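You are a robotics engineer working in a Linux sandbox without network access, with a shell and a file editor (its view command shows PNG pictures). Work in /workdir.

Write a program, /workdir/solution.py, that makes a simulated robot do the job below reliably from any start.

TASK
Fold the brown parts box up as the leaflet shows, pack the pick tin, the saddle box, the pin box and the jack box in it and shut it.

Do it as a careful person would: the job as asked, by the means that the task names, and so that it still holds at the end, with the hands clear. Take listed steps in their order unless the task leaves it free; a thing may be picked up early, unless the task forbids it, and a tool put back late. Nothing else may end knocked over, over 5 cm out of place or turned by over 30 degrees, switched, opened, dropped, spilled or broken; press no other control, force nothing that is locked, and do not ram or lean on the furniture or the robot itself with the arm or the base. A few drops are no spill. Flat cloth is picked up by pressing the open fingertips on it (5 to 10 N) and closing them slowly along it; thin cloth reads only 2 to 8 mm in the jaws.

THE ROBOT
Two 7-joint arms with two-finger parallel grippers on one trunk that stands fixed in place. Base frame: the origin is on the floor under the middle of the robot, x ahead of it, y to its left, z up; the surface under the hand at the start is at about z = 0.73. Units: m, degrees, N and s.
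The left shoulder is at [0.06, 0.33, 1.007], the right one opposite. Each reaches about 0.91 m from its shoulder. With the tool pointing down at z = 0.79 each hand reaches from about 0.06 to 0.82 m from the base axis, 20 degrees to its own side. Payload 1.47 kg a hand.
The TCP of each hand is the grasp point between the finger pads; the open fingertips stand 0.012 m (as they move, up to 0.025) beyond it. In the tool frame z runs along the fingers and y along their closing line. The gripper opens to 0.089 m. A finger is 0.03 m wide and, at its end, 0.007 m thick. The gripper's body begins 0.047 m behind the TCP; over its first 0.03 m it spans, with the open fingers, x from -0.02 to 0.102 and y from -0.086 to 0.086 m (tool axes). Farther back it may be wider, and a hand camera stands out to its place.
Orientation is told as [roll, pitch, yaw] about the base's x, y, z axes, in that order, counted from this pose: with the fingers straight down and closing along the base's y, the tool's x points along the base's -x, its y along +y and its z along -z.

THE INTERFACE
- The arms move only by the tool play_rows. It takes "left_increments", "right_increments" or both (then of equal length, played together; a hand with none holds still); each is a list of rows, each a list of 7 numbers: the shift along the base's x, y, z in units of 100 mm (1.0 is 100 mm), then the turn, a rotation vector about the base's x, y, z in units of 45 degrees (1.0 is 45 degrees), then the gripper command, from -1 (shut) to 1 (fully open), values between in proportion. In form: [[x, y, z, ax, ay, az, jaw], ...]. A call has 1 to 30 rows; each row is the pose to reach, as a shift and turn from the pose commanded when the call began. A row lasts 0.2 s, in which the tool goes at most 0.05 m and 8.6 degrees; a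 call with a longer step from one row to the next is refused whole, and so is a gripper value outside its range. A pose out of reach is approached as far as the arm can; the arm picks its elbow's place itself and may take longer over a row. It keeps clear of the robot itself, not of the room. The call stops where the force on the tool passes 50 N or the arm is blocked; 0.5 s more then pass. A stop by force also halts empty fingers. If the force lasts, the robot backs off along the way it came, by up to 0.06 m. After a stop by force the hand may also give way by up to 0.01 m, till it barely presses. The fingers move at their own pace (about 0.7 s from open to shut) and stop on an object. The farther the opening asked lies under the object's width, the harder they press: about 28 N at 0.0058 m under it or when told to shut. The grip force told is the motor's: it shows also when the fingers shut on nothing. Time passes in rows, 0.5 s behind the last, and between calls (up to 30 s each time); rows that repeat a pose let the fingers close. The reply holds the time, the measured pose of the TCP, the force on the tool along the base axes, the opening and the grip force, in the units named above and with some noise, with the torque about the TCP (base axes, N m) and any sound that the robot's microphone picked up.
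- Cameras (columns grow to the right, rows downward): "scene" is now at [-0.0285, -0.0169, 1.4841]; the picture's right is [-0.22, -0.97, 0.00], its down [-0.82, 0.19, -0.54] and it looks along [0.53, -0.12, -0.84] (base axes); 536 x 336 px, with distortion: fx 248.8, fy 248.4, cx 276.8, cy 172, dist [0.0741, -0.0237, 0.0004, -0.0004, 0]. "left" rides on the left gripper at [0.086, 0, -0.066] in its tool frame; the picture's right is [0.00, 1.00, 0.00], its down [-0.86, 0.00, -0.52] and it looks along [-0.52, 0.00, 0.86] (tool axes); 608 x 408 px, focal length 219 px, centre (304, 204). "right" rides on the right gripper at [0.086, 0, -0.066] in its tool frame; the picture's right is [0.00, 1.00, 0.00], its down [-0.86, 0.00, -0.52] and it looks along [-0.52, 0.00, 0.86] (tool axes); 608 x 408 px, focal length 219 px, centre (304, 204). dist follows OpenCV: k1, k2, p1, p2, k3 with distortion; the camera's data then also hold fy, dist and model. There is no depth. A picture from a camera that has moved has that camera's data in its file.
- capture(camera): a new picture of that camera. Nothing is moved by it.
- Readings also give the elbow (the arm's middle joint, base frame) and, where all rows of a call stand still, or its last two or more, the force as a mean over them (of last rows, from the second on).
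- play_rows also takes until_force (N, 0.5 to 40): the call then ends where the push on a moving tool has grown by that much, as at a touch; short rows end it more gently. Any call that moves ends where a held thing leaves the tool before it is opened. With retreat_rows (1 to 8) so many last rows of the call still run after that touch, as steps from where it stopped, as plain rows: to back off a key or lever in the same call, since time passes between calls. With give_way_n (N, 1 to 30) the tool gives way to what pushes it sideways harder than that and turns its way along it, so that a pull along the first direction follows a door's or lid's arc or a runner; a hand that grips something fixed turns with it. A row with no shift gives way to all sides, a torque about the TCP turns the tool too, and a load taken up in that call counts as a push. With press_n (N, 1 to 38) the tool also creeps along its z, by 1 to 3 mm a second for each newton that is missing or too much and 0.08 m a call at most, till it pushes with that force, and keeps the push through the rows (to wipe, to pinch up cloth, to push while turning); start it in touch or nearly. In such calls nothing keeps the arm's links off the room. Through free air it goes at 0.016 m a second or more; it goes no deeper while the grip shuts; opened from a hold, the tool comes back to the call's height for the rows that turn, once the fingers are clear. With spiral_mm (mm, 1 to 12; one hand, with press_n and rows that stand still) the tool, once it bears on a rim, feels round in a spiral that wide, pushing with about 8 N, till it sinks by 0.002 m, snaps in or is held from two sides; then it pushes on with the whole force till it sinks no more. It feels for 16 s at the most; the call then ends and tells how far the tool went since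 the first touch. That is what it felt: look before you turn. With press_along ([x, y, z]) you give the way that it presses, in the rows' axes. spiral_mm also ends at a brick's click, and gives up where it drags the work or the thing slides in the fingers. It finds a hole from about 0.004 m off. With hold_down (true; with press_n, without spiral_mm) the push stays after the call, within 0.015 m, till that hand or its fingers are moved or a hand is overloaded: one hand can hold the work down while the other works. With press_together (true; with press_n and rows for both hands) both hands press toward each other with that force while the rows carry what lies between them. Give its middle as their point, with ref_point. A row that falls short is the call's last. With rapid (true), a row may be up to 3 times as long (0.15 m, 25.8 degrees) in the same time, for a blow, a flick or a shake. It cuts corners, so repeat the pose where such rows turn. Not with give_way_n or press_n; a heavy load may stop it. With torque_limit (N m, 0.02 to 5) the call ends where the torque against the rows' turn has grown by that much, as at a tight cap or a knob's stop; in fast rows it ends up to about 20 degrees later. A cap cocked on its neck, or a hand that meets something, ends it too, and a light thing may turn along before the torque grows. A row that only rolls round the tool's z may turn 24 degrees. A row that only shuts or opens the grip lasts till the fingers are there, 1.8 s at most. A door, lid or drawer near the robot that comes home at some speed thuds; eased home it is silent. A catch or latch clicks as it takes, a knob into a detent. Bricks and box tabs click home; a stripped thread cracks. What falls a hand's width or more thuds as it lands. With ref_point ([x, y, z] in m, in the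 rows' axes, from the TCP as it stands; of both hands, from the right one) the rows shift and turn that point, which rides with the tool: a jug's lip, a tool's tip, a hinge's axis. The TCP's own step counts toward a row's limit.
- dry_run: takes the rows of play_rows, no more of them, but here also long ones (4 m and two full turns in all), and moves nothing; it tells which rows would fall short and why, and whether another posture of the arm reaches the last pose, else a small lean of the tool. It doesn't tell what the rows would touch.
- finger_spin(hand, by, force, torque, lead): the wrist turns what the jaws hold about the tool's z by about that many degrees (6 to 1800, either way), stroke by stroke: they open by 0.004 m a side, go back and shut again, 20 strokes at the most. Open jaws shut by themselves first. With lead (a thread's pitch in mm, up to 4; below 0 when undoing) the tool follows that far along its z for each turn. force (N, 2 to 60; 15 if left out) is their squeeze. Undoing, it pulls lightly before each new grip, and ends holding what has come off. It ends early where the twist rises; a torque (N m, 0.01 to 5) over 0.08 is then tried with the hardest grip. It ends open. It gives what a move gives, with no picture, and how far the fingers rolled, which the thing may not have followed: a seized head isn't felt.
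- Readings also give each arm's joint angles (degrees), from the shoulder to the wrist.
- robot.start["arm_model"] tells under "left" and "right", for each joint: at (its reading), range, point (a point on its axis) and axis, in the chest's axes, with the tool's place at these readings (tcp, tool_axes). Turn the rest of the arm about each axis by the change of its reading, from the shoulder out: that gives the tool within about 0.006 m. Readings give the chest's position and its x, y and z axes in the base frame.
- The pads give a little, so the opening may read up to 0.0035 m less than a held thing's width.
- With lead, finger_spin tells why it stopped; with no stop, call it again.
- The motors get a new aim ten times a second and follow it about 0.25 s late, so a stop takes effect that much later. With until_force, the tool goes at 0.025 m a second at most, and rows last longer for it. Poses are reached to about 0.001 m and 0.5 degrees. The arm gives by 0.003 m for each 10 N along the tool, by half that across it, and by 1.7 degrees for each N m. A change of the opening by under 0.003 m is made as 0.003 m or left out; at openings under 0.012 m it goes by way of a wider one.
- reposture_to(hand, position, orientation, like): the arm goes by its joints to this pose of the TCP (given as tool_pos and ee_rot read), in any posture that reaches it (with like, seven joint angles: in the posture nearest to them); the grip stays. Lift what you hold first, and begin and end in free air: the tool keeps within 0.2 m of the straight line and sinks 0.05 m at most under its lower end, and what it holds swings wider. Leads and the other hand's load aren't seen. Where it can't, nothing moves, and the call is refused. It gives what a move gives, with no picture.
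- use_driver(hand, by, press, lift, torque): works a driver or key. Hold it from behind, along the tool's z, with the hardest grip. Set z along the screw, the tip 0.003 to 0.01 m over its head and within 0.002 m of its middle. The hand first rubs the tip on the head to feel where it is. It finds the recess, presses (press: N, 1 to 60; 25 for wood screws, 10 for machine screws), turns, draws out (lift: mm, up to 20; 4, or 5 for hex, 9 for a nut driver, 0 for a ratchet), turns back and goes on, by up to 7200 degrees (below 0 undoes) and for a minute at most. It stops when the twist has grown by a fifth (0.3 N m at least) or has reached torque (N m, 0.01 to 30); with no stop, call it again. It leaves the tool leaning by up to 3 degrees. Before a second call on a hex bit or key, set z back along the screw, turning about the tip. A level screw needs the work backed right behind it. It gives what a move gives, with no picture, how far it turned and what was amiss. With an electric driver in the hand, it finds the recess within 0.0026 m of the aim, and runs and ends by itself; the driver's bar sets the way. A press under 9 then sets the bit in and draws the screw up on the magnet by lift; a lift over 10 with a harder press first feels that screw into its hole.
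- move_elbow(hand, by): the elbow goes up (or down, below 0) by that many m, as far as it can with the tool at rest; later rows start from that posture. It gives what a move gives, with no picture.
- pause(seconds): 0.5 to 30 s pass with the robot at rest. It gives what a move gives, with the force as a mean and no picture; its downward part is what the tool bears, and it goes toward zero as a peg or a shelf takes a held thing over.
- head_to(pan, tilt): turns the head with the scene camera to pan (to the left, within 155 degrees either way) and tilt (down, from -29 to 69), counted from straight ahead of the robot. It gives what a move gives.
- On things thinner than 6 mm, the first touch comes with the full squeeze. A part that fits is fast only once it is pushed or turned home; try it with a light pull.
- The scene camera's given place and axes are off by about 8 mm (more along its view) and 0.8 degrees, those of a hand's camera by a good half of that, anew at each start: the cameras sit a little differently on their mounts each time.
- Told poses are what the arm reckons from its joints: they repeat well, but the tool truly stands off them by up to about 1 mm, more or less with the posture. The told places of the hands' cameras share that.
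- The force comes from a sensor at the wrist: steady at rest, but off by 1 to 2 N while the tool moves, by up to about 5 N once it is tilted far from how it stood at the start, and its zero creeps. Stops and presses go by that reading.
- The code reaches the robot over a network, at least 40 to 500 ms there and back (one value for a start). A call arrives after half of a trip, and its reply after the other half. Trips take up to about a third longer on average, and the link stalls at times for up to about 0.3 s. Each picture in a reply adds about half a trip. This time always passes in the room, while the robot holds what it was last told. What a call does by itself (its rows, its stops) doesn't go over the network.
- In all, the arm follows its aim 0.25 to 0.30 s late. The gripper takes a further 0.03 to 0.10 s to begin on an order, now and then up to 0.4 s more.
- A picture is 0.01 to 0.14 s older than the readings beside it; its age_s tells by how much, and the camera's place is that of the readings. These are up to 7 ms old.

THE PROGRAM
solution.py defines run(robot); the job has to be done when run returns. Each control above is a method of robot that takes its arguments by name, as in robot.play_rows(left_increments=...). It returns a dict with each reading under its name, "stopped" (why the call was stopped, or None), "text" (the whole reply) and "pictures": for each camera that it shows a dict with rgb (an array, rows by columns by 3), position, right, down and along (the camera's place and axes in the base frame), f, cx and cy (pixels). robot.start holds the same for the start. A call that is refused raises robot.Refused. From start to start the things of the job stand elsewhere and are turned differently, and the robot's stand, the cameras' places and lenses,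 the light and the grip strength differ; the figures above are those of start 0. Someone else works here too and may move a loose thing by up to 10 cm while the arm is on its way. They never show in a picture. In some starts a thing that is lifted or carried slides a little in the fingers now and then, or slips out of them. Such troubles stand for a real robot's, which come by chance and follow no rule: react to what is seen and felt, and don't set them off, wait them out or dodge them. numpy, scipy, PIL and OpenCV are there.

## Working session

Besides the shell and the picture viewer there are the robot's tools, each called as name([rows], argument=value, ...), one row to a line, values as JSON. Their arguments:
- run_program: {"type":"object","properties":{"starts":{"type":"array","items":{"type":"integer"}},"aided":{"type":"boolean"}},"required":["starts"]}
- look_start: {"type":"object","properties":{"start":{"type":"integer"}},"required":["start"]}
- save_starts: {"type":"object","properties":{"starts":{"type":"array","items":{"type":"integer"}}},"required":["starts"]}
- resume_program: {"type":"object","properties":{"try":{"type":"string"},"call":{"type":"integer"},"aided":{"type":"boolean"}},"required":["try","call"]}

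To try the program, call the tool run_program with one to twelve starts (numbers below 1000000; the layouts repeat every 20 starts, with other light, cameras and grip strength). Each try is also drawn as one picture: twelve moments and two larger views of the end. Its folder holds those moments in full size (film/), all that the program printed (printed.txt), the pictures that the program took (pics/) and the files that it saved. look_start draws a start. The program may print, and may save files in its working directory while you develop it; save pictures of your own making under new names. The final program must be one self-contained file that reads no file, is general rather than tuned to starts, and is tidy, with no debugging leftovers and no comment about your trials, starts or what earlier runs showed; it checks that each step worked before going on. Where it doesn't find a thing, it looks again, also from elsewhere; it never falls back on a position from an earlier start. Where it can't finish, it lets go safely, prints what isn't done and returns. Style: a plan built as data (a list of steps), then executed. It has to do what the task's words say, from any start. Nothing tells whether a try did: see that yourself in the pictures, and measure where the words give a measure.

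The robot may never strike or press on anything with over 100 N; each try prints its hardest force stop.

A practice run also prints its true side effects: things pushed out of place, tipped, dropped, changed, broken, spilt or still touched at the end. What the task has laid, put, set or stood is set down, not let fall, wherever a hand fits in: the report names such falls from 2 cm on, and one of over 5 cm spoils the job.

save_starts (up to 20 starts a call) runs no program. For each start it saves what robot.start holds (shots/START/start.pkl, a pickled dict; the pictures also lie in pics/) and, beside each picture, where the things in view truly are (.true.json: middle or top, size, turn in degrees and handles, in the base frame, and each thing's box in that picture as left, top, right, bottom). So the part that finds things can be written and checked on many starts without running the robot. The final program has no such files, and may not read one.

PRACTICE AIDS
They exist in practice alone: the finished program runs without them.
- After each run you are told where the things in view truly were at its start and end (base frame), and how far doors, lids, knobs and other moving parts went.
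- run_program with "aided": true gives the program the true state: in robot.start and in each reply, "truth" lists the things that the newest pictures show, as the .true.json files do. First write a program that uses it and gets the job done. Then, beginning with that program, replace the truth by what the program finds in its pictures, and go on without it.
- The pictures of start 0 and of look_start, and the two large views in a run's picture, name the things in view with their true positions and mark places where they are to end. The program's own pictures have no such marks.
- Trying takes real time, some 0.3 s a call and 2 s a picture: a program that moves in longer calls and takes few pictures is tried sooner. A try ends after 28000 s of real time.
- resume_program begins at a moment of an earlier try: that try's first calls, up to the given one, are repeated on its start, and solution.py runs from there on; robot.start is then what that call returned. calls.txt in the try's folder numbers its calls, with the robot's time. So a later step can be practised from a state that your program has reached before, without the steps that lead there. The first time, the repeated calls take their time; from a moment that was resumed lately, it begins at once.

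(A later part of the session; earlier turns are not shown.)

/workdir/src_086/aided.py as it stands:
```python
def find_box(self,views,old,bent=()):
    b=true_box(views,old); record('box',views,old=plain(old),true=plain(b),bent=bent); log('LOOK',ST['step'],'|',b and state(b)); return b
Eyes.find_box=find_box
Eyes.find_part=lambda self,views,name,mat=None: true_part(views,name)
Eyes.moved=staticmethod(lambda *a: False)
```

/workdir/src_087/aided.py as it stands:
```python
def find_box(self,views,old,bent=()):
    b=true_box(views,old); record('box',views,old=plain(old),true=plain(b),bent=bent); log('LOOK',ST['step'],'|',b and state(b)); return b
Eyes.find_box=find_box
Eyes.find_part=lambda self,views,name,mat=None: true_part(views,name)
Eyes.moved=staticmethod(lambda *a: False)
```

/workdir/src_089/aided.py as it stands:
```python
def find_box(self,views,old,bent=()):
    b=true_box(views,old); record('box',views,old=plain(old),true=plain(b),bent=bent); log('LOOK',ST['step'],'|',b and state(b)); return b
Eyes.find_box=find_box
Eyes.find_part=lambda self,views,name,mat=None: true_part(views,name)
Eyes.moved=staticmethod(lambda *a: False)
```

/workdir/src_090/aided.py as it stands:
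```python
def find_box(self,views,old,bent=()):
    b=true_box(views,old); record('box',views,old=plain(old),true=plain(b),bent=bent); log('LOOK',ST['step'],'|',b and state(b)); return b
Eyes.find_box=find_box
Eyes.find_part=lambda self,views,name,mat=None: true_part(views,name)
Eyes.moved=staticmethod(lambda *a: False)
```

resume_program(try="090_start109", call=215, aided=true)

```text
start 109: the program ran to its end; ended at 419 s after 2 calls; force stops 0; side effects: parts box is still touched; picture: runs/097_start109/film.png
truly, at the start (base frame, m): brown parts box middle [0.461, 0.208, 0.732], turned 53.0 degrees; pick tin middle [0.43, -0.11, 0.738], turned -93.0 degrees; brown parts box inside top [0.46, 0.209, 0.733], turned 53.0 degrees; saddle box middle [0.522, -0.253, 0.738], turned -178.0 degrees; pin box middle [0.74, 0.011, 0.738], turned 177.0 degrees; jack box middle [0.548, -0.08, 0.739], turned -140.0 degrees; brown parts box front wall middle [0.536, 0.151, 0.732], turned to -0.0 degrees (shut 90.0, open 0.0); brown parts box wall top middle [0.558, 0.134, 0.732], turned to 0.0 degrees (shut 90.0, open 0.0); brown parts box inner wall middle [0.58, 0.118, 0.732], turned to 0.0 degrees (shut 90.0, open 0.0); brown parts box right front ear middle [0.604, 0.239, 0.732], turned to -0.0 degrees (shut 90.0, open 0.0); brown parts box right side middle [0.528, 0.296, 0.732], turned to -0.0 degrees (shut 90.0, open 0.0); brown parts box left front ear middle [0.47, 0.062, 0.732], turned to -0.0 degrees (shut 90.0, open 0.0); brown parts box left side middle [0.394, 0.119, 0.732], turned to -0.0 degrees (shut 90.0, open 0.0); brown parts box back wall middle [0.386, 0.264, 0.732], turned to -0.1 degrees (shut 90.0, open 0.0); brown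 parts box right back ear middle [0.453, 0.352, 0.732], turned to -0.0 degrees (shut 90.0, open 0.0); brown parts box left back ear middle [0.32, 0.175, 0.732], turned to -0.0 degrees (shut 90.0, open 0.0)
truly, at the end (base frame, m): brown parts box middle [0.447, 0.021, 0.731], turned 0.0 degrees; pick tin middle [0.375, -0.35, 0.738], turned -90.0 degrees; brown parts box inside top [0.447, 0.022, 0.733], turned 0.0 degrees; saddle box middle [0.475, -0.349, 0.738], turned 180.0 degrees; pin box middle [0.374, -0.449, 0.738], turned -90.0 degrees; jack box middle [0.465, -0.438, 0.739], turned -90.0 degrees; brown parts box inner wall middle [0.447, -0.129, 0.732], turned to 0.0 degrees (shut 90.0, open 0.0); brown parts box wall top middle [0.447, -0.101, 0.732], turned to 0.0 degrees (shut 90.0, open 0.0); brown parts box front wall middle [0.447, -0.073, 0.732], turned to 0.1 degrees (shut 90.0, open 0.0); brown parts box back wall middle [0.447, 0.114, 0.731], turned to 0.1 degrees (shut 90.0, open 0.0); brown parts box left back ear middle [0.385, 0.089, 0.759], turned to 83.6 degrees (shut 90.0, open 0.0); brown parts box right back ear middle [0.51, 0.089, 0.759], turned to 83.3 degrees (shut 90.0, open 0.0); brown parts box left side middle [0.358, 0.021, 0.756], turned to 83.4 degrees (shut 90.0, open 0.0); brown parts box right side middle [0.537, 0.02, 0.756], turned to 82.4 degrees (shut 90.0, open 0.0); brown parts box left front ear middle [0.386, -0.053, 0.759], turned to 75.5 degrees (shut 90.0, open 0.0); brown parts box right front ear middle [0.509, -0.053, 0.76], turned to 74.6 degrees (shut 90.0, open 0.0)
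truly, parts that move: brown parts box front wall turns from 90 (shut) to 0 (open) degrees: -0 at the start, -0 to 0.2 on the way, 0.1 at the end; brown parts box wall top turns from 90 (shut) to 0 (open) degrees: 0 at the start, 0 to 0 on the way, 0 at the end; brown parts box inner wall turns from 90 (shut) to 0 (open) degrees: 0 at the start, 0 to 0 on the way, 0 at the end; brown parts box right front ear turns from 90 (shut) to 0 (open) degrees: -0 at the start, -27.8 to 134.2 on the way, 74.6 at the end; brown parts box right side turns from 90 (shut) to 0 (open) degrees: -0 at the start, -0 to 148.4 on the way, 82.4 at the end; brown parts box left front ear turns from 90 (shut) to 0 (open) degrees: -0 at the start, -27.8 to 135.4 on the way, 75.5 at the end; brown parts box left side turns from 90 (shut) to 0 (open) degrees: -0 at the start, -0 to 148.3 on the way, 83.4 at the end; brown parts box back wall turns from 90 (shut) to 0 (open) degrees: -0.1 at the start, -0.2 to 0.1 on the way, 0.1 at the end
{'left_tool_pos': [0.4468, 0.0435, 0.7598], 'left_ee_rot': [1.4, -18.1, -90.3], 'left_ft_force': [-0.8, -0.7, 26.3], 'left_wrist_torque': [0.18, 0.16, -0.03], 'left_opening': 0.0, 'left_finger_force': 21.7, 'left_elbow': [0.2068, 0.283, 1.2621], 'right_tool_pos': [0.4468, -0.139, 0.757], 'right_ee_rot': [-8.7, 0.1, -180.0], 'right_ft_force': [-0.9, -2.8, 5.2], 'right_wrist_torque': [-0.21, 0.09, -0.01], 'right_opening': 0.0509, 'right_finger_force': 1.6, 'right_elbow': [0.1899, -0.3121, 1.2741]}
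{'LS': 83.4, 'RS': 82.4, 'LFE': 75.5, 'RFE': 74.6, 'LBE': 83.6, 'RBE': 83.3, 'FW': 0.1, 'WT': 0.0, 'IW': 0.0, 'BW': 0.1} [0.447, 0.021, 0.731] {'front wall': [0.447, -0.049, 0.731], 'wall top': [0.447, -0.098, 0.732]}
```

```bash
cd /workdir && ls && wc -l src/*.py && cat mk.sh && cat exp.py
```

```text
__pycache__
crop.py
dv.py
exp.py
lg.sh
lib0.py
mk.sh
mock.py
o1.txt
pics
runs
shots
sm.sh
solution.py
src
src_079
src_080
src_086
src_087
src_089
src_090
src_old
st.sh
start0
t.py
t1.py
t10.py
t11.py
t12.py
t13.py
t14.py
t15.py
t16.py
t17.py
t18.py
t19.py
t2.py
t20.py
t21.py
t22.py
t23.py
t3.py
t4.py
t5.py
t6.py
t7.py
t8.py
t9.py
v
    5 src/aided.py
   33 src/head.py
  679 src/job.py
  102 src/log.py
  305 src/motion.py
  485 src/vision.py
 1609 total
#!/bin/bash
# mk.sh aided|log|final [STOP] [RESUME run] [RESUME step]
cd /workdir; cat src/head.py src/motion.py src/vision.py src/job.py > solution.py
if [ "$1" != final ]; then cat src/log.py >> solution.py; echo "STOP=${2:-None}; RESUME=$([ -n "$3" ] && echo "('$3',$4)" || echo None)" >> solution.py; fi
if [ "$1" = aided ]; then cat src/aided.py >> solution.py; fi
if [ "$1" != final ] && [ -f exp.py ]; then cat exp.py >> solution.py; fi
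python3 -m py_compile solution.py
def run(robot):
    print({k:v for k,v in robot.start.items() if k.startswith(('left_','right_')) and 'joint' not in k})
    r=robot.capture(camera='scene'); r2=robot.capture(camera='left'); T={**things(r),**things(r2)}
    print({SH[k]:T[k]['now'] for k in SH if k in T}, T.get('brown parts box',{}).get('centre'), {k:T[k]['pivot'] for k in ('front wall','wall top') if k in T})
```

```bash
cd /workdir && sed -n 1,420p src/job.py
```

```text
# ---------------------------------------------------------------- the job

ASIDE = -0.32  # The parts wait to the right of this y while the box is folded.


def finger_reach(direction, lean):
    """How far (mm) the shut, chamfered fingers stand out from their end's middle toward a bearing in the (y, z) plane."""
    corners = [side * across * unit(-lean) + back * unit(90 - lean) for across, back in ((4, 0), (13, 9), (13, 30)) for side in (-1, 1)]
    return max(corner @ unit(direction) for corner in corners)


def on_inner_wall(angles, along):
    """(d, z) at the front wall's crease of a point so far (mm) along the inner wall, for the three creases' angles."""
    return sum(length * unit(angle) for length, angle in zip((49, 6.9, along), np.cumsum(angles))) + (0, 1.5)


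class Job:
    def __init__(self, robot):
        self.robot, self.arms, self.eyes = robot, Arms(robot), Eyes(robot)
        self.box, self.mat, self.views, self.parts = None, None, {}, {}
        self.carried, self.holder, self.wing_bends, self.attempt, self.acted = None, None, {}, 0, False

    # ------------------------------------------------------------ looking

    def lookout(self, hand):
        """A pose high beside the box, from which the hand's camera sees all of it and the arm hides nothing."""
        points = np.array([(0.4, 0.08, 0)])
        if self.box:
            points = np.array([self.box.point(0, y) for y in ((0, 160) if self.box["back wall"] > 20 else (40,))])
        x = np.clip(points[:, 0].mean() + 0.07, 0.42, min(0.58, self.mat.far - 0.14) if self.mat else 0.5)
        y = SIGN[hand] * np.clip((SIGN[hand] * points[:, 1]).max() + 0.24, 0.12, 0.42)
        return Pose([x, y, TABLE + 0.22], tool(180, 20, 90 * SIGN[hand]), 0)

    def withdraw(self, *hands):
        """Lifts the hands clear and takes them to their lookouts."""
        arms = self.arms
        low = [h for h in hands if arms.aim[h].tip[2] < TABLE + 0.06]
        if low:
            arms.move({h: arms.aim[h].shifted(0.05 * UP) for h in low}, speed=0.12)
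            arms.settle(*low)
        arms.go({h: self.lookout(h) for h in hands}, 190)
        self.holder = None

    def look(self, bent=()):
        """Finds the box and the angles of its creases; where it fails, the hands look from farther back and higher up."""
        self.withdraw(*HANDS)
        for hand in HANDS:
            self.arms.straighten(hand, self.lookout(hand))
        for back, up in ((0, 0), (0.08, 0.03), (0.03, 0.09)):
            if back:
                self.arms.move({h: self.lookout(h).shifted((-back, 0, up)) for h in HANDS})
            self.views, self.parts = {camera: self.eyes.view(camera) for camera in ("scene", *HANDS)}, {}
            box = self.eyes.find_box(list(self.views.values()), self.box, bent)
            if box:
                self.box = box
                return
        raise Trouble("the box is not in sight")

    def part(self, name):
        """The part as the last look shows it, or None."""
        if name not in self.parts:
            self.parts[name] = self.eyes.find_part(list(self.views.values()), name, self.mat)
        return self.parts[name]

    def seek(self, name):
        """The part as the last look shows it, else as the right hand finds it from other places."""
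        if not self.part(name):
            start = self.arms.aim[RIGHT]
            for x, y in ((0.38, -0.42), (0.38, -0.15), (0.52, -0.38), (0.5, -0.05)):
                self.arms.go({RIGHT: Pose([x, y, TABLE + 0.22], tool(180), 0)}, 220)
                self.parts[name] = self.eyes.find_part([self.eyes.view(RIGHT), self.eyes.view("scene")], name, self.mat)
                if self.parts[name]:
                    break
            self.arms.go({RIGHT: start}, 220)
        if not self.part(name):
            raise Trouble(f"the {name} is not in sight")
        return self.part(name)

    def survey(self):
        """Finds the flat blank, sets the cameras right by it, and maps the mat."""
        arms, eyes = self.arms, self.eyes
        arms.note(self.robot.head_to(pan=(2, -8, 10)[self.attempt % 3], tilt=55))
        self.box = None
        for hand in HANDS:
            arms.straighten(hand, self.lookout(hand))
        self.look()
        views, target = list(self.views.values()), self.box.point(0, 50)
        for hand in HANDS:
            shoulder = arms.chain[hand].shoulder
            for turn in (50, 285):
                yaw = bearing(target - shoulder) + SIGN[hand] * turn
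                reach = target[:2] - 0.035 * unit(yaw) - shoulder[:2]
                place = shoulder[:2] + reach * min(1, 0.56 / np.linalg.norm(reach))
                arms.go({hand: Pose([min(place[0], 0.52), place[1], TABLE + 0.2], tool(yaw), 0)}, 200)
                views.append(eyes.view(hand))
            if hand == RIGHT:
                views.append(eyes.view("scene"))
            self.withdraw(hand)
        self.box = eyes.calibrate(views, self.box)
        parts = [eyes.find_part(views, name) for name in PARTS]
        if not all(parts):
            raise Trouble("not all the parts are in sight")
        self.mat = Mat([view for view in views if view.camera == "scene"], self.box, parts)
        eyes.table_edge = self.mat.near

    def approach(self, poses, height=100):
        """Takes the hands close to the box and makes sure that it has not been moved since the last look."""
        self.arms.go(poses, height)
        camera = next((h for h in HANDS if h not in poses and h != self.holder), "scene")
        if self.eyes.moved(self.views[camera], self.eyes.view(camera), self.box):
            raise Trouble("the box has been moved")

    def station(self, name):
        """Where the box is worked on, so that both hands reach and the lid stays clear of the leaflet."""
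        near, far = self.mat.near, self.mat.far
        if name == "sides" and wrap(self.box.yaw) < 0:
            return Frame(min(max(0.42, near + 0.12), far - 0.32), 0.02, -90)
        if name == "sides":
            return Frame(min(max(0.45, near + 0.19), far - 0.21), 0.02, 90)
        if name == "wings":
            return Frame(max(min(0.575, far - 0.1), near + 0.27), -0.01, 78)
        return Frame(max(0.45, near + 0.135), {"walls": 0.02, "flap": -0.06, "packing": -0.03}[name], 0)

    def stands_at(self, name):
        goal = self.station(name)
        return self.box.distance(goal) < 35 and abs(wrap(self.box.yaw - goal.yaw)) < 12

    # ------------------------------------------------------------ the parts

    def others(self, name):
        return [self.part(other) for other in PARTS if other != name and self.part(other)]

    def finger_room(self, name, pose):
        """How far (mm) the open fingers stay from the other parts in this pose."""
        fingers = [pose.tip + pose.axes @ (along * MM, side * (pose.gap / 2 + out * MM), 0)
                   for side in (-1, 1) for out in (0, 12) for along in (-15, 0, 15)]
        return min((np.max(np.abs(p.local(f)[:2]) - np.array(p.size[:2]) / 2) for p in self.others(name) for f in fingers), default=50)

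    def choose_grip(self, name, part, upright):
        """The tool's turn and lean on the part that is within reach and keeps clearest of other things."""
        choices = []
        for turn in (90, -90) if upright else (0, 90, 180, -90):
            for lean in (0,) if upright else (0, 12, -12, 22, 32):
                pose = self.grip_pose(part, turn, lean, 14)
                body, across, camera = pose.backed(65).tip, pose.axes[:, 1], pose.axes[:, 0]
                room = min(self.mat.room(p) for p in (body + 0.1 * camera, body + 0.08 * across, body - 0.08 * across))
                cost = abs(lean) + 8 * max(0, 6 - self.finger_room(name, pose)) + 2000 * max(0, 0.025 - room)
                choices.append((cost + abs(self.arms.turn_of(RIGHT, pose.axes) + (250 if upright else 130)) / 40, turn, lean))
        for _, turn, lean in sorted(choices):
            pose = self.grip_pose(part, turn, lean, 14)
            if self.arms.chain[RIGHT].reaches(pose) and self.arms.chain[RIGHT].reaches(pose.backed(60)):
                return turn, lean
        raise Trouble(f"the {name} is out of reach")

    @staticmethod
    def grip_pose(part, turn, lean, slack):
        width = part.size[0 if turn % 180 else 1]
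        return part.pose(0, 0, 4.5 + 15 * abs(unit(lean)[1]), tool(turn, lean, turn), width + slack)

    def pick_up(self, name, upright):
        """Grips the part after a last look from close above it; returns the part as found and the grip."""
        arms, part = self.arms, self.seek(name)
        for _ in range(4):
            grip = self.choose_grip(name, part, upright)
            arms.go({RIGHT: self.grip_pose(part, *grip, 20).backed(60)}, 90)
            expected, part = part, self.eyes.find_part([self.eyes.view(RIGHT)], name, self.mat)
            if part is None:
                raise Trouble(f"the {name} is no longer where it was")
            part = Part(*part.origin[:2], expected.yaw + wrap(part.yaw - expected.yaw, 180), part.size)
            if part.distance(expected) < 12 and abs(part.yaw - expected.yaw) < 12:
                break
        else:
            raise Trouble(f"the {name} does not lie still")
        arms.move({RIGHT: self.grip_pose(part, *grip, 14).backed(22)}, speed=0.08)
        arms.move({RIGHT: self.grip_pose(part, *grip, 14)}, speed=0.025, until_force=10)
        arms.move({RIGHT: self.grip_pose(part, *grip, -8)}, rest=1)
        self.carried = name, part.size[0 if grip[0] % 180 else 1]
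        self.check_grip()
        return part, grip

    def check_grip(self):
        name, width = self.carried
        if not -5 < self.arms.opening(RIGHT) - width < 3:
            raise Trouble(f"the {name} is not in the fingers")

    def put_down(self, pose, slack):
        """Lowers the carried part to the pose, which is on its support, and opens the fingers."""
        arms = self.arms
        self.check_grip()
        arms.move({RIGHT: pose.shifted(0.021 * UP)}, speed=0.1, carrying=True)
        arms.lower(RIGHT, pose.tip[2] - 0.0005)
        self.check_grip()
        if arms.aim[RIGHT].tip[2] > pose.tip[2] + 0.013:
            raise Trouble(f"the {self.carried[0]} has met something on its way down")
        pose, self.carried = arms.aim[RIGHT].opened(self.carried[1] + slack), None
        arms.move({RIGHT: pose}, rest=1)
        arms.move({RIGHT: pose.backed(60)}, speed=0.12)

    def free_spot(self, name):
        """The place on the right of the mat, out of the folding's way, that is nearest to hand."""
        first = max(0.35, self.mat.near + 0.07)
        spots = [Frame(x, y, 0) for x in np.arange(first, first + 0.3, 0.01) for y in np.arange(ASIDE - 0.025, -0.6, -0.01)]
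        spots = [s for s in spots if self.mat.room(s.origin) > 0.09 and all(s.distance(p) > 88 for p in self.others(name))]
        if not spots:
            raise Trouble(f"there is no free place for the {name}")
        return min(spots, key=lambda s: s.origin[0] - 1.05 * s.origin[1])

    def set_aside(self, name):
        spot = self.free_spot(name)
        part, grip = self.pick_up(name, upright=False)
        pose = self.grip_pose(Part(*spot.origin[:2], -90 - grip[0], part.size), *grip, -8)
        above = pose.shifted(0.024 * UP)
        self.arms.go({RIGHT: above}, (above.tip[2] - TABLE) / MM, carrying=True)
        self.put_down(pose, 14)

    def is_aside(self, name):
        place = self.seek(name).origin
        return place[1] < ASIDE and place[0] < 0.62 and self.mat.room(place) > 0.085

    def pack(self, name):
        """Carries the part low to the front wall, over it, and down to its place; a hemmed-in part is first set free."""
        if self.finger_room(name, self.grip_pose(self.seek(name), 90, 0, 14)) < 2:
            return self.set_aside(name)
        part, _ = self.pick_up(name, upright=True)
        (x, y), gap, arms, box = SLOTS[name], part.size[0] - 8, self.arms, self.box
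        arms.go({RIGHT: box.pose(x, -120, 29, tool(90), gap)}, 29, carrying=True)
        self.check_grip()
        if self.eyes.moved(self.views[LEFT], self.eyes.view(LEFT), box):
            raise Trouble("the box has been moved")
        arms.move({RIGHT: [box.pose(x, over, 61, tool(90), gap) for over in (-112, -22)]}, speed=0.15, carrying=True)
        self.put_down(box.pose(x, y, 7.5, tool(90), gap), 6)

    def is_packed(self, name):
        x, y, _ = self.box.local(self.seek(name).origin)
        return abs(x) < 60 and abs(y - 2) < 46

    # ------------------------------------------------------------ ways to handle card

    def hold(self, hand, x, y, toward, lean=18, height=100, raised=0):
        """Presses the card on the table with shut fingers, and keeps that push while the other hand works.

        A lid that is raised by some angle is pushed down first; the tray then tips up behind it.
        """
        arms, box = self.arms, self.box
        touch = box.pose(x, y, 3 + 15 * unit(lean)[1], tool(toward + 180, lean, toward))
        angles = np.linspace(raised + 14, 8, 5) if raised > 10 else [0]
        way = [Pose(touch.swung(box.point(0, 69.1), box.axes[:, 0], a).tip + 0.012 * UP, touch.axes, 0) for a in angles]
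        self.approach({hand: way[0]}, height)
        if raised > 10:
            arms.move({hand: way}, speed=0.06)
        arms.press(hand, touch, 26)
        self.holder = hand

    def hold_lid(self, hand, x, y, toward):
        box = self.box
        self.hold(hand, x, y, toward, lean=25, height=190, raised=box["back wall"] + box["lid"] - box["tray"])

    def pry(self, hinge, width, path, retreat, push):
        """Sets a fingertip on the table against a panel's edge and lifts the edge by friction along a path.

        Tells whether the edge stayed on the finger to the end.
        """
        arms, hand = self.arms, hinge.hand
        arms.go({hand: hinge.pose(width + 7, 20, 9, 50)}, 80)
        arms.move({hand: [hinge.pose(width + 7, z, 9, 50) for z in (8, -2)]}, speed=0.04)
        floor = hinge.outer_finger(arms.measured(hand))[1]
        arms.move({hand: hinge.pose(width + 5, floor - 1.5, 9, 50)})
        arms.move({hand: [hinge.pose(width + 5 + d, floor + z, lean, 50) for d, z, lean in path]},
                  speed=0.02, wait=9, press_n=push, press_along=(-hinge.out).tolist())
        loaded = arms.force(hand)
        arms.move({hand: retreat}, speed=0.045)
        arms.settle(hand)
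        return (loaded - arms.force(hand)) @ hinge.out > 2

    def slip_under(self, hinge, width):
        """Slides the outer finger, as a ramp, under a panel's edge that stands ajar."""
        arms, hand = self.arms, hinge.hand
        arms.move({hand: hinge.pose(width + 8, 5, 38, 30)}, speed=0.06, rest=1)
        free = arms.force(hand)
        arms.move({hand: hinge.pose(width - 9, 5, 38, 30)}, speed=0.04, rest=1)
        if (arms.force(hand) - free) @ hinge.out > 7:
            raise Trouble("the fingertip has met the card's edge")

    def lift(self, hinge, width, angle, push=12):
        """Gets the outer finger under a panel that stands at this angle, and raises it to 60 degrees."""
        arms, hand = self.arms, hinge.hand
        if angle < 10:
            path = [(*(width * (unit(a) - (1, 0))), 9 + 0.55 * a) for a in (12, 24, 36, 48)]
            self.pry(hinge, width, path, [hinge.under(40, width + 2, 38, 50), hinge.under(30, width + 20, 38, 40)], push)
        else:
            arms.go({hand: hinge.under(40, width + 22, 38, 30)}, 80)
        way = [hinge.under(40, width - 16, 38), hinge.under(60, 0.55 * width, 28)]
        if angle < 28:
            self.slip_under(hinge, width)
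            way = [hinge.pose(width - 12, 5, 38, 30), hinge.under(25, width - 13, 38, 28)] + way
        arms.move({hand: way}, speed=0.04)

    def pinch(self, hand, pose, least=1.2, most=7):
        self.arms.move({hand: pose}, rest=1)
        if not least < self.arms.opening(hand) < most:
            raise Trouble("the card is not between the fingers")

    def grab(self, hand, pose, height, **thickness):
        self.approach({hand: pose.opened(36).backed(50)}, height)
        self.arms.move({hand: pose.opened(36)}, speed=0.08)
        self.pinch(hand, pose, **thickness)

    def release(self, hand):
        pose = self.arms.aim[hand].opened(40)
        self.arms.move({hand: [pose, pose.backed(55)]}, speed=0.08)

    def drag(self, hand, goal):
        """Slides and turns the gripped box to the goal, keeping it off the leaflet."""
        box, grip, way = self.box, self.arms.aim[hand], []
        for part in np.linspace(0, 1, 9)[1:]:
            turn, place = part * wrap(goal.yaw - box.yaw), box.origin + part * (goal.origin - box.origin)
            ahead = (box.outline() @ rot("z", box.yaw + turn)[0]).max() * MM
            place[0] = min(place[0], self.mat.far - 0.025 - ahead)
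            way.append(grip.swung(box.origin, UP, turn).shifted(place - box.origin))
        self.arms.move({hand: way}, speed=0.1, turn=30, carrying=True)
        self.box = Box(*place[:2], goal.yaw, box.angles)

    def bring(self, name):
        """Takes the box by its right side wall to a station."""
        box = self.box
        hand = RIGHT if wrap(box.yaw) < -20 else LEFT
        if box.tipped:
            pose = box.pose(86.5, 18.6, 32, tool(90)).swung(box.point(0, 69.1, 1.5), box.axes[:, 0], -box["tray"])
            pose = Pose(pose.tip, box.axes @ tool(90, 18, 90), 0)
        else:
            pose = Hinge(box, (86.5, 0), 0, hand).astride(90, 0)
        self.grab(hand, pose, 180 if box["back wall"] > 20 else 100)
        self.drag(hand, self.station(name))
        self.release(hand)

    # ------------------------------------------------------------ the leaflet's steps

    def side_hinge(self, hand, flipped=False):
        """The side wall that faces this hand's way: its sign along the box's x, and its hinge."""
        side = 1 if SIGN[hand] * self.box.axes[1, 0] > 0 else -1
        return side, Hinge(self.box, (86.5 * side, 0), 90 - 90 * side, hand, flipped)

    def choose_side(self, hands):
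        """The hand, and which way round, that has the easiest reach to its side wall; another one after failures."""
        choices = []
        for hand in hands:
            chain, hinge = self.arms.chain[hand], self.side_hinge(hand)[1]
            q = chain.posture(hinge.pose(56, 0, 9, 50))
            for flipped in (False, True):
                hinge = self.side_hinge(hand, flipped)[1]
                way = [hinge.pose(58, 5, lean, 50) for lean in (9, 16, 24, 31, 38)] + [hinge.astride(a, 0) for a in (60, 70, 80, 90)]
                twisted = q is None or flipped != (abs(q[6]) > 90)
                ease = min(chain.ease(way[k]) for k in (0, 4, -1))
                choices.append((not self.arms.could_go(hand, way), twisted, -ease, hand, flipped))
        choices = [c for c in sorted(choices) if c[0] == min(choices)[0]]
        return choices[self.attempt // 3 % len(choices)][3:]

    def raise_side(self):
        """Raises a side wall and, by it, brings the blank to where both hands can work on it."""
        arms, box = self.arms, self.box
        up = [h for h in HANDS if box[SIDES[self.side_hinge(h)[0]]] > 30]
        hand, flipped = self.choose_side([OTHER[up[0]]] if up and self.stands_at("sides") else up[:1] or HANDS)
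        side, hinge = self.side_hinge(hand, flipped)
        away = 90 + 90 * side
        self.hold(OTHER[hand], 0, 0, away + np.clip(wrap(-90 * SIGN[hand] - box.yaw - away), -25, 25))
        self.lift(hinge, 49.5, box[SIDES[side]], push=14)
        arms.move({hand: hinge.under(70, 22, 20)}, speed=0.04)
        self.pinch(hand, hinge.astride(70, 0))
        self.withdraw(OTHER[hand])
        arms.move({hand: hinge.astride(90, 0)}, carrying=True)
        if not self.stands_at("sides"):
            self.drag(hand, self.station("sides"))
            hinge = self.side_hinge(hand, flipped)[1]
        arms.move({hand: hinge.astride(52, 0)}, turn=30)
        self.release(hand)

    def sides_up(self, count):
        return self.stands_at("sides") and sum(self.box[name] > 30 for name in SIDES.values()) >= count

    def crease_sides(self):
        """Both hands bend the side walls far inward, against each other, so that they spring back to upright."""
        arms, hinges = self.arms, {h: self.side_hinge(h)[1] for h in HANDS}

        def along(points):
            return {h: [hinge.centred(d, z, 15) for d, z in points] for h, hinge in hinges.items()}

        path = [(35, 18), (14, 21), (0, 23), (-12, 26), (-22, 28), (-29, 27), (-35.5, 20)]
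        self.approach({h: way[0] for h, way in along([(62, 18)]).items()}, 80)
        arms.move(along(path), speed=0.05)
        arms.pause(7)
        arms.move(along(path[-2::-1]), speed=0.03)

    def fold_ears(self, end):
        """Sweeps the two ears at the back (1) or the front (-1) inward, well past square."""
        arms, box, hand = self.arms, self.box, LEFT if end > 0 else RIGHT
        self.hold(OTHER[hand], 0, 4 - 4 * end, -90 * end, lean=22)
        for side in (-1, 1):
            def behind(angle, radius, offset):
                cos, sin = unit(angle)
                return box.pose(side * (87 + offset - 0.95 * radius * sin), end * (76.6 + radius * cos), 16, tool(90 * end + 180, 15, 90 * end))

            if box[EARS[side, end]] < 55:
                way = [behind(a, 44, 13) for a in (-20, 0, 30, 60, 85)] + [behind(a, 36, -13) for a in (100, 120, 146 + 8 * end)]
                arms.go({hand: behind(-48, 45, 13)}, 75)
                arms.move({hand: way}, speed=0.07)
                arms.pause(2)
                arms.move({hand: way[-2:-5:-1]}, speed=0.05)

    def ears_in(self, end):
        return all(self.box[EARS[side, end]] >= 55 for side in (-1, 1))

    def front_hinge(self):
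        return Hinge(self.box, (0, -69.1), -90, RIGHT)

    def curl(self):
        """The angle between the front wall and the inner wall."""
        return self.box["wall top"] + self.box["inner wall"]

    def crease_wall_top(self):
```

```bash
cd /workdir && sed -n 420,680p src/job.py
```

```text
    def crease_wall_top(self):
        """Overbends this crease first: the wall top must come down on the ears, and later drop the tabs into their slots.

        The outer finger slides along the table to the crease; as the fingers shut, the inner one keeps the front wall flat.
        """
        arms, hinge = self.arms, self.front_hinge()
        self.hold(LEFT, 0, 18, 90)
        if on_inner_wall([self.box[name] for name in ROLL], 47)[1] < 15:
            path = (-2, 12, 10), (-6, 26, 14), (-14, 39, 19), (-25, 50, 25), (-31, 54, 28)
            for _ in range(3):
                if self.pry(hinge, 103, path, [hinge.pose(92, 46, 34, 50), hinge.pose(114, 45, 34, 50)], 8):
                    break
        else:
            arms.go({RIGHT: hinge.pose(118, 30, 38, 30)}, 80)
        self.slip_under(hinge, 106)
        arms.move({RIGHT: [hinge.pose(d, 4.5, 38, gap) for d, gap in ((75, 40), (60, 40), (51, 34), (50, 20), (50, 8))]}, speed=0.03)
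        self.pinch(RIGHT, hinge.centred(50.5, 4.5, 36), most=15)
        arms.move({RIGHT: [hinge.centred(49.5, 3.5, 15), hinge.centred(48.5, 3.5, -10)]}, turn=20, carrying=True)
        arms.pause(4)
        arms.move({RIGHT: hinge.centred(50, 4.5, 30)}, turn=20, carrying=True)
        self.release(RIGHT)

    def raise_front_wall(self):
        """Draws the front wall up by the inner wall, far enough for a fingertip to get under it."""
        arms, hinge, (front, top, inner) = self.arms, self.front_hinge(), (self.box[name] for name in ROLL)

        def astride(*angles):
            return hinge.centred(*on_inner_wall(angles, 24), 90 - sum(angles))

        self.hold(LEFT, 0, 18, 90)
        self.grab(RIGHT, astride(front, top, inner), 100)
        way = [astride(a, min(top, 100 - a - inner / 2), inner / 2) for a in np.linspace(front, 62, 6)[1:]]
        arms.move({RIGHT: way}, speed=0.04, turn=25, rest=8, carrying=True)
        arms.move({RIGHT: way[-2:1:-1]}, speed=0.04, turn=25, carrying=True)
        self.release(RIGHT)

    def roll_inner_wall(self):
        """One finger stands the front wall up, the other curls the inner wall down and squeezes its tabs home.

        If they are not heard to click, the left hand presses the wall top down before the right one lets go.
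        """
        arms, hinge = self.arms, self.front_hinge()
        self.hold(LEFT, 0, 18, 90)
        arms.go({RIGHT: hinge.pose(70, 30, 50, 80)}, 130)
        arms.move({RIGHT: [hinge.pose(*p) for p in ((60, 8, 50, 80), (40, 9, 50, 80), (30, 26, 50, 80))]}, speed=0.05)
        way = [hinge.pose(*p) for p in ((16, 33, 50, 80), (2, 36, 50, 80), (2, 34, 48, 58))]
        way += [hinge.spanning(*p) for p in (((-43, 53), (2, 22)), ((-41, 32), (1, 17)), ((-30, 16), (1, 10)),
                                             ((-23, 7), (1.5, 7)), ((-12, 7), (1.5, 7)), ((-4, 7), (-3, 7)))]
        arms.clicks = 0
        arms.move({RIGHT: way}, speed=0.03, turn=20)
        for lean in (7, 9, 11, 12):
            for rock in (lean, -6):
                middle = (arms.measured(RIGHT).tip - hinge.origin) @ hinge.out / MM
                arms.move({RIGHT: hinge.centred(middle, 7, rock)}, turn=15, rest=2)
            if arms.clicks > 1:
                break
        arms.move({RIGHT: hinge.centred(middle, 7, 0)}, turn=15, rest=2)
        if arms.clicks < 2:
            touch = self.box.pose(-58, -69.1 - middle, 57, tool(270, 35, 180))
            arms.go({LEFT: touch.backed(14)}, 80)
            arms.press(LEFT, touch, 28)
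            arms.move({LEFT: touch.backed(50)}, speed=0.08)
        self.release(RIGHT)

    def press_tabs_home(self):
        """The fingers' ends lie across the wall top and press it level."""
        touch = self.box.pose(0, -65, 52, tool(90))
        self.approach({RIGHT: touch.backed(14)})
        self.arms.press(RIGHT, touch, 28)

    def tabs_home(self):
        """Once pressed, the front wall stands; if the tabs have not been heard to click, they are pressed a second time."""
        return self.acted and self.box["front wall"] > 78 and (self.arms.clicks > 1 or self.attempt > 0)

    def fold_back_wall(self):
        """Rolls the tray over onto its back wall, so that the table creases it, and leaves the lid lying flat."""
        arms, box = self.arms, self.box
        grip, pivot, axis = box.pose(0, -65.6, 7, tool(180)), box.point(0, 69.1, 1.5), -box.axes[:, 0]

        def rolled(tray, hand, back, rise):
            pads = grip.backed(15).swung(pivot, axis, tray).tip + box.axes @ (0, -back, rise) * MM
            return Pose(pads, grip.swung(pivot, axis, hand).axes, 0).backed(-15)

        self.grab(LEFT, grip, 100, least=8, most=14)
        way = [rolled(*p) for p in ((15, 17, 8, 5), (30, 35, 20, 10), (45, 52, 34, 13), (62, 70, 50, 10), (76, 83, 64, 4),
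                                    (86, 90, 70, -2), (96, 90, 70, -2))]
        for pose in way:
            arms.move({LEFT: pose}, speed=0.08, turn=20, carrying=True)
        arms.pause(5)
        arms.move({LEFT: [rolled(*p) for p in ((85, 83, 70, 0), (68, 68, 70, 0), (50, 50, 70, 0))]}, speed=0.08, turn=20, carrying=True)
        self.box = Box(*box.point(0, -70)[:2], box.yaw, box.angles)
        self.drag(LEFT, self.station("flap"))
        self.release(LEFT)

    def square_up(self, hinge, angle):
        """Bends a wing or the flap to square and lets it spring back."""
        self.lift(hinge, 41, angle)
        way = [hinge.under(*p) for p in ((40, 22.5, 38), (60, 22.5, 28), (80, 22.5, 10), (92, 22.5, 0))]
        self.arms.move({hinge.hand: way[2:]}, speed=0.04)
        self.arms.move({hinge.hand: way[-2::-1] + [hinge.under(40, 57, 38)]}, speed=0.06)

    def fold_flap(self):
        """The flap gets only a light crease: its spring against the front wall is what keeps the lid shut."""
        self.hold_lid(RIGHT, -30, 195, 180)
        self.square_up(Hinge(self.box, (18, 246), 90, LEFT), self.box["lid flap"])

    def fold_wing(self, side):
        """Overbends a wing so that it springs back to square; farther each time that it has stayed short."""
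        arms, hand, angle = self.arms, LEFT if side > 0 else RIGHT, self.box[WINGS[side]]
        hinge = Hinge(self.box, (82 * side, 196), 90 - 90 * side, hand)
        self.hold_lid(OTHER[hand], -40 * side, 185, 90 + 90 * side)
        if angle < 40:
            self.square_up(hinge, angle)
            arms.move({hand: [hinge.centred(57, 22, 20), hinge.centred(47, 14, 20)]}, speed=0.06)
        else:
            arms.go({hand: hinge.centred(50, 16, 20)}, 80)
        bend = self.wing_bends[side] = min(175, self.wing_bends[side] + 1.3 * (93 - angle)) if angle > 60 and side in self.wing_bends else 163
        way = [hinge.centred(26, 13, 18), hinge.centred(12, 15, 15)]
        for radius, (cos, sin) in zip((17, 22, 25.4, 25.4), map(unit, np.linspace(110, bend, 4))):
            way.append(hinge.centred(radius * cos + 4 * sin + 4, radius * sin - 1.5 * cos + 2.5, 15))
        arms.move({hand: way}, speed=0.05)
        arms.pause(4)
        arms.move({hand: way[-2::-1]}, speed=0.025)

    def set_tray_down(self):
        """Turns the box back by a wing and raises the lid until the tray stands on its floor."""
        self.grab(LEFT, self.box.pose(82, 190, 16, tool(90, 15, 90)), 120)
        self.drag(LEFT, self.station("packing"))
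        box, grip = self.box, self.arms.aim[LEFT]
        way = [grip.swung(box.point(0, 69.1, 1.5), box.axes[:, 0], part * box["tray"]) for part in (0.25, 0.5, 0.75, 1)]
        self.arms.move({LEFT: way}, speed=0.08, turn=20, carrying=True)
        self.release(LEFT)

    def shut_lid(self):
        """The left hand swings the lid over and backs the box; the right one steadies it, then tucks the flap in."""
        arms, box = self.arms, self.box
        behind, crease = Hinge(box, (0, 0), 90, LEFT), np.array([69.1, 50.4])

        def pushing(angle, radius, clear=0):
            point = (69.1, 1.5) + 48.9 * unit(min(angle, 90)) + radius * unit(angle)
            return behind.centred(*(point + (1.5 + finger_reach(angle + 90, 45) + clear) * unit(angle - 90)), 45)

        def clamping(angle, depth):
            backstop = np.array([70.5, 45])
            start = crease + (1.5 - depth) * unit(angle - 90) - backstop
            along = start @ unit(angle)
            return behind.spanning(backstop + start + (np.sqrt(along ** 2 - start @ start + 76 ** 2) - along) * unit(angle), backstop)

        def tucking(angle, flap, clear=0):
            y, z = crease + 128 * unit(angle) + 32 * unit(angle + flap) + (1.5 + finger_reach(angle + flap + 90, -45) + clear) * unit(angle + flap - 90)
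            return box.pose(0, y, max(z, 59), tool(180, 45, -90))

        def in_front(y, z, lean=52):
            return box.pose(0, y, z, tool(180, lean, -90))

        start = min(box["back wall"] + box["lid"] - 2, 80)
        self.approach({RIGHT: in_front(-60, 68), LEFT: pushing(start, 135, 45)}, 190)
        arms.move({RIGHT: [in_front(-60, 58), in_front(-60, 51)]}, speed=0.03, rest=2)
        arms.move({LEFT: pushing(start, 100, 8)}, speed=0.1)
        arms.move({LEFT: [pushing(a, np.interp(a, (41, 90, 138), (100, 80, 68))) for a in np.linspace(start + 6, 138, 9)]}, speed=0.08)
        arms.move({LEFT: clamping(138, 0)}, speed=0.04)
        arms.move({RIGHT: [in_front(-61, 62), in_front(-100, 75), in_front(-100, 150, 45), tucking(138, 40, 10)]}, speed=0.1)
        free = arms.force(LEFT)
        for stages in (((138, 50), (139, 65), (140, 80), (142, 95), (145, 112)), ((150, 114), (155, 115)), ((159, 115), (164, 113))):
            arms.move({LEFT: [clamping(a, 1) for a, _ in stages], RIGHT: [tucking(*s) for s in stages]}, speed=0.04)
            if (arms.force(LEFT) - free)[2] > 12:
                raise Trouble("the lid is caught on a wall")
        arms.move({RIGHT: in_front(-100, 70, 45)}, speed=0.04)
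        for angle in (170, 175, 180):
            arms.move({LEFT: clamping(angle, 1.5)}, speed=0.02)
            if (arms.force(LEFT) - free)[2] > 12:
                raise Trouble("the lid is caught on a wall")
        arms.pause(6)
        pose = arms.aim[LEFT]
        arms.move({LEFT: [pose.shifted(box.axes @ by * MM) for by in ((0, 6, 5), (0, 12, 35))]}, speed=0.015)
        self.box = box.bent(SHUT)

    def is_shut(self):
        return self.box["back wall"] + self.box["lid"] > 172 and self.box["lid flap"] > 65

    # ------------------------------------------------------------ running the plan

    def let_go(self):
        """Sets down what is carried, frees both hands and draws them back."""
        arms = self.arms
        arms.settle(*HANDS)
        if self.carried and arms.opening(RIGHT) > self.carried[1] - 5:
            arms.lower(RIGHT, TABLE + 0.004)
        self.carried = None
        for hand in sorted(HANDS, key=lambda h: h == self.holder):
            pose = arms.aim[hand]
            if pose.tip[2] < TABLE + 0.19:
                if arms.opening(hand) > pose.gap / MM + 1.2:
                    pose = pose.opened(arms.opening(hand) + 16)
                arms.move({hand: [pose, pose.backed(50)]}, speed=0.06)
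        arms.settle(*HANDS)

    def carry_out(self, step):
        """Repeats a step until its test holds on a fresh look; tells whether it came to that."""
        troubled = self.acted = False
        for attempt in range(step.tries + 1):
            try:
                if troubled:
                    self.let_go()
                if attempt and self.mat:
                    self.look(step.bends)
                troubled = False
                if step.done(self, *step.args):
                    return True
                if attempt < step.tries:
                    self.attempt = attempt
                    step.act(self, *step.args)
                    self.acted = True
            except (Trouble, self.robot.Refused) as trouble:
                print(f"{step.name}: {trouble}")
                troubled = True
        return False


Step = namedtuple("Step", "name act done args bends tries", defaults=((), (), 5))

PLAN = [
    Step("find the blank", Job.survey, lambda job: job.mat is not None),
    *(Step(f"set the {name} aside", Job.set_aside, Job.is_aside, (name,), tries=8) for name in PARTS),
    Step("raise the first side", Job.raise_side, lambda job: job.sides_up(1), bends=tuple(SIDES.values()), tries=8),
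    Step("raise the second side", Job.raise_side, lambda job: job.sides_up(2), bends=tuple(SIDES.values()), tries=8),
    Step("crease the sides", Job.crease_sides, lambda job: min(job.box[name] for name in SIDES.values()) > 78,
         bends=(*SIDES.values(), *EARS.values())),
    Step("turn the front to the right hand", Job.bring, Job.stands_at, ("walls",)),
    Step("fold the back ears in", Job.fold_ears, Job.ears_in, (1,), (EARS[-1, 1], EARS[1, 1])),
    Step("fold the front ears in", Job.fold_ears, Job.ears_in, (-1,), (EARS[-1, -1], EARS[1, -1])),
    Step("crease the wall top", Job.crease_wall_top, lambda job: job.curl() > 45, bends=ROLL),
    Step("raise the front wall", Job.raise_front_wall, lambda job: job.box["front wall"] > 17, bends=ROLL),
    Step("roll the inner wall into its slots", Job.roll_inner_wall, lambda job: job.box["front wall"] > 78, bends=ROLL),
    Step("press the tabs home", Job.press_tabs_home, Job.tabs_home, bends=ROLL),
    Step("fold the back wall up", Job.fold_back_wall, lambda job: job.box["back wall"] > 25, bends=("back wall", "tray")),
    Step("bring the flap to the left hand", Job.bring, Job.stands_at, ("flap",), ("tray",)),
    Step("fold the lid's flap", Job.fold_flap, lambda job: job.box["lid flap"] > 30, bends=("lid flap", "tray")),
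    Step("turn the wings to the hands", Job.bring, Job.stands_at, ("wings",), ("tray",)),
    *(Step(f"fold the {name}", Job.fold_wing, lambda job, side: job.box[WINGS[side]] > 88.5, (side,), (name, "tray")) for side, name in WINGS.items()),
    Step("set the tray down", Job.set_tray_down, lambda job: not job.box.tipped, bends=("tray",)),
    Step("bring the tray to the parts", Job.bring, Job.stands_at, ("packing",)),
    Step("make sure of the tabs", Job.press_tabs_home, Job.tabs_home, bends=ROLL),
    *(Step(f"pack the {name}", Job.pack, Job.is_packed, (name,), tries=8) for name in PARTS),
    Step("shut the lid", Job.shut_lid, Job.is_shut, bends=("back wall", "lid")),
]


def run(robot):
    job = Job(robot)
    for index, step in enumerate(PLAN):
        if not job.carry_out(step):
            try:
                job.let_go()
                job.withdraw(*HANDS)
            except (Trouble, robot.Refused) as trouble:
                print(f"drawing back: {trouble}")
            print("Not done: " + "; ".join(s.name for s in PLAN[index:]))
            return
    print("The box is folded, packed and shut.")
```

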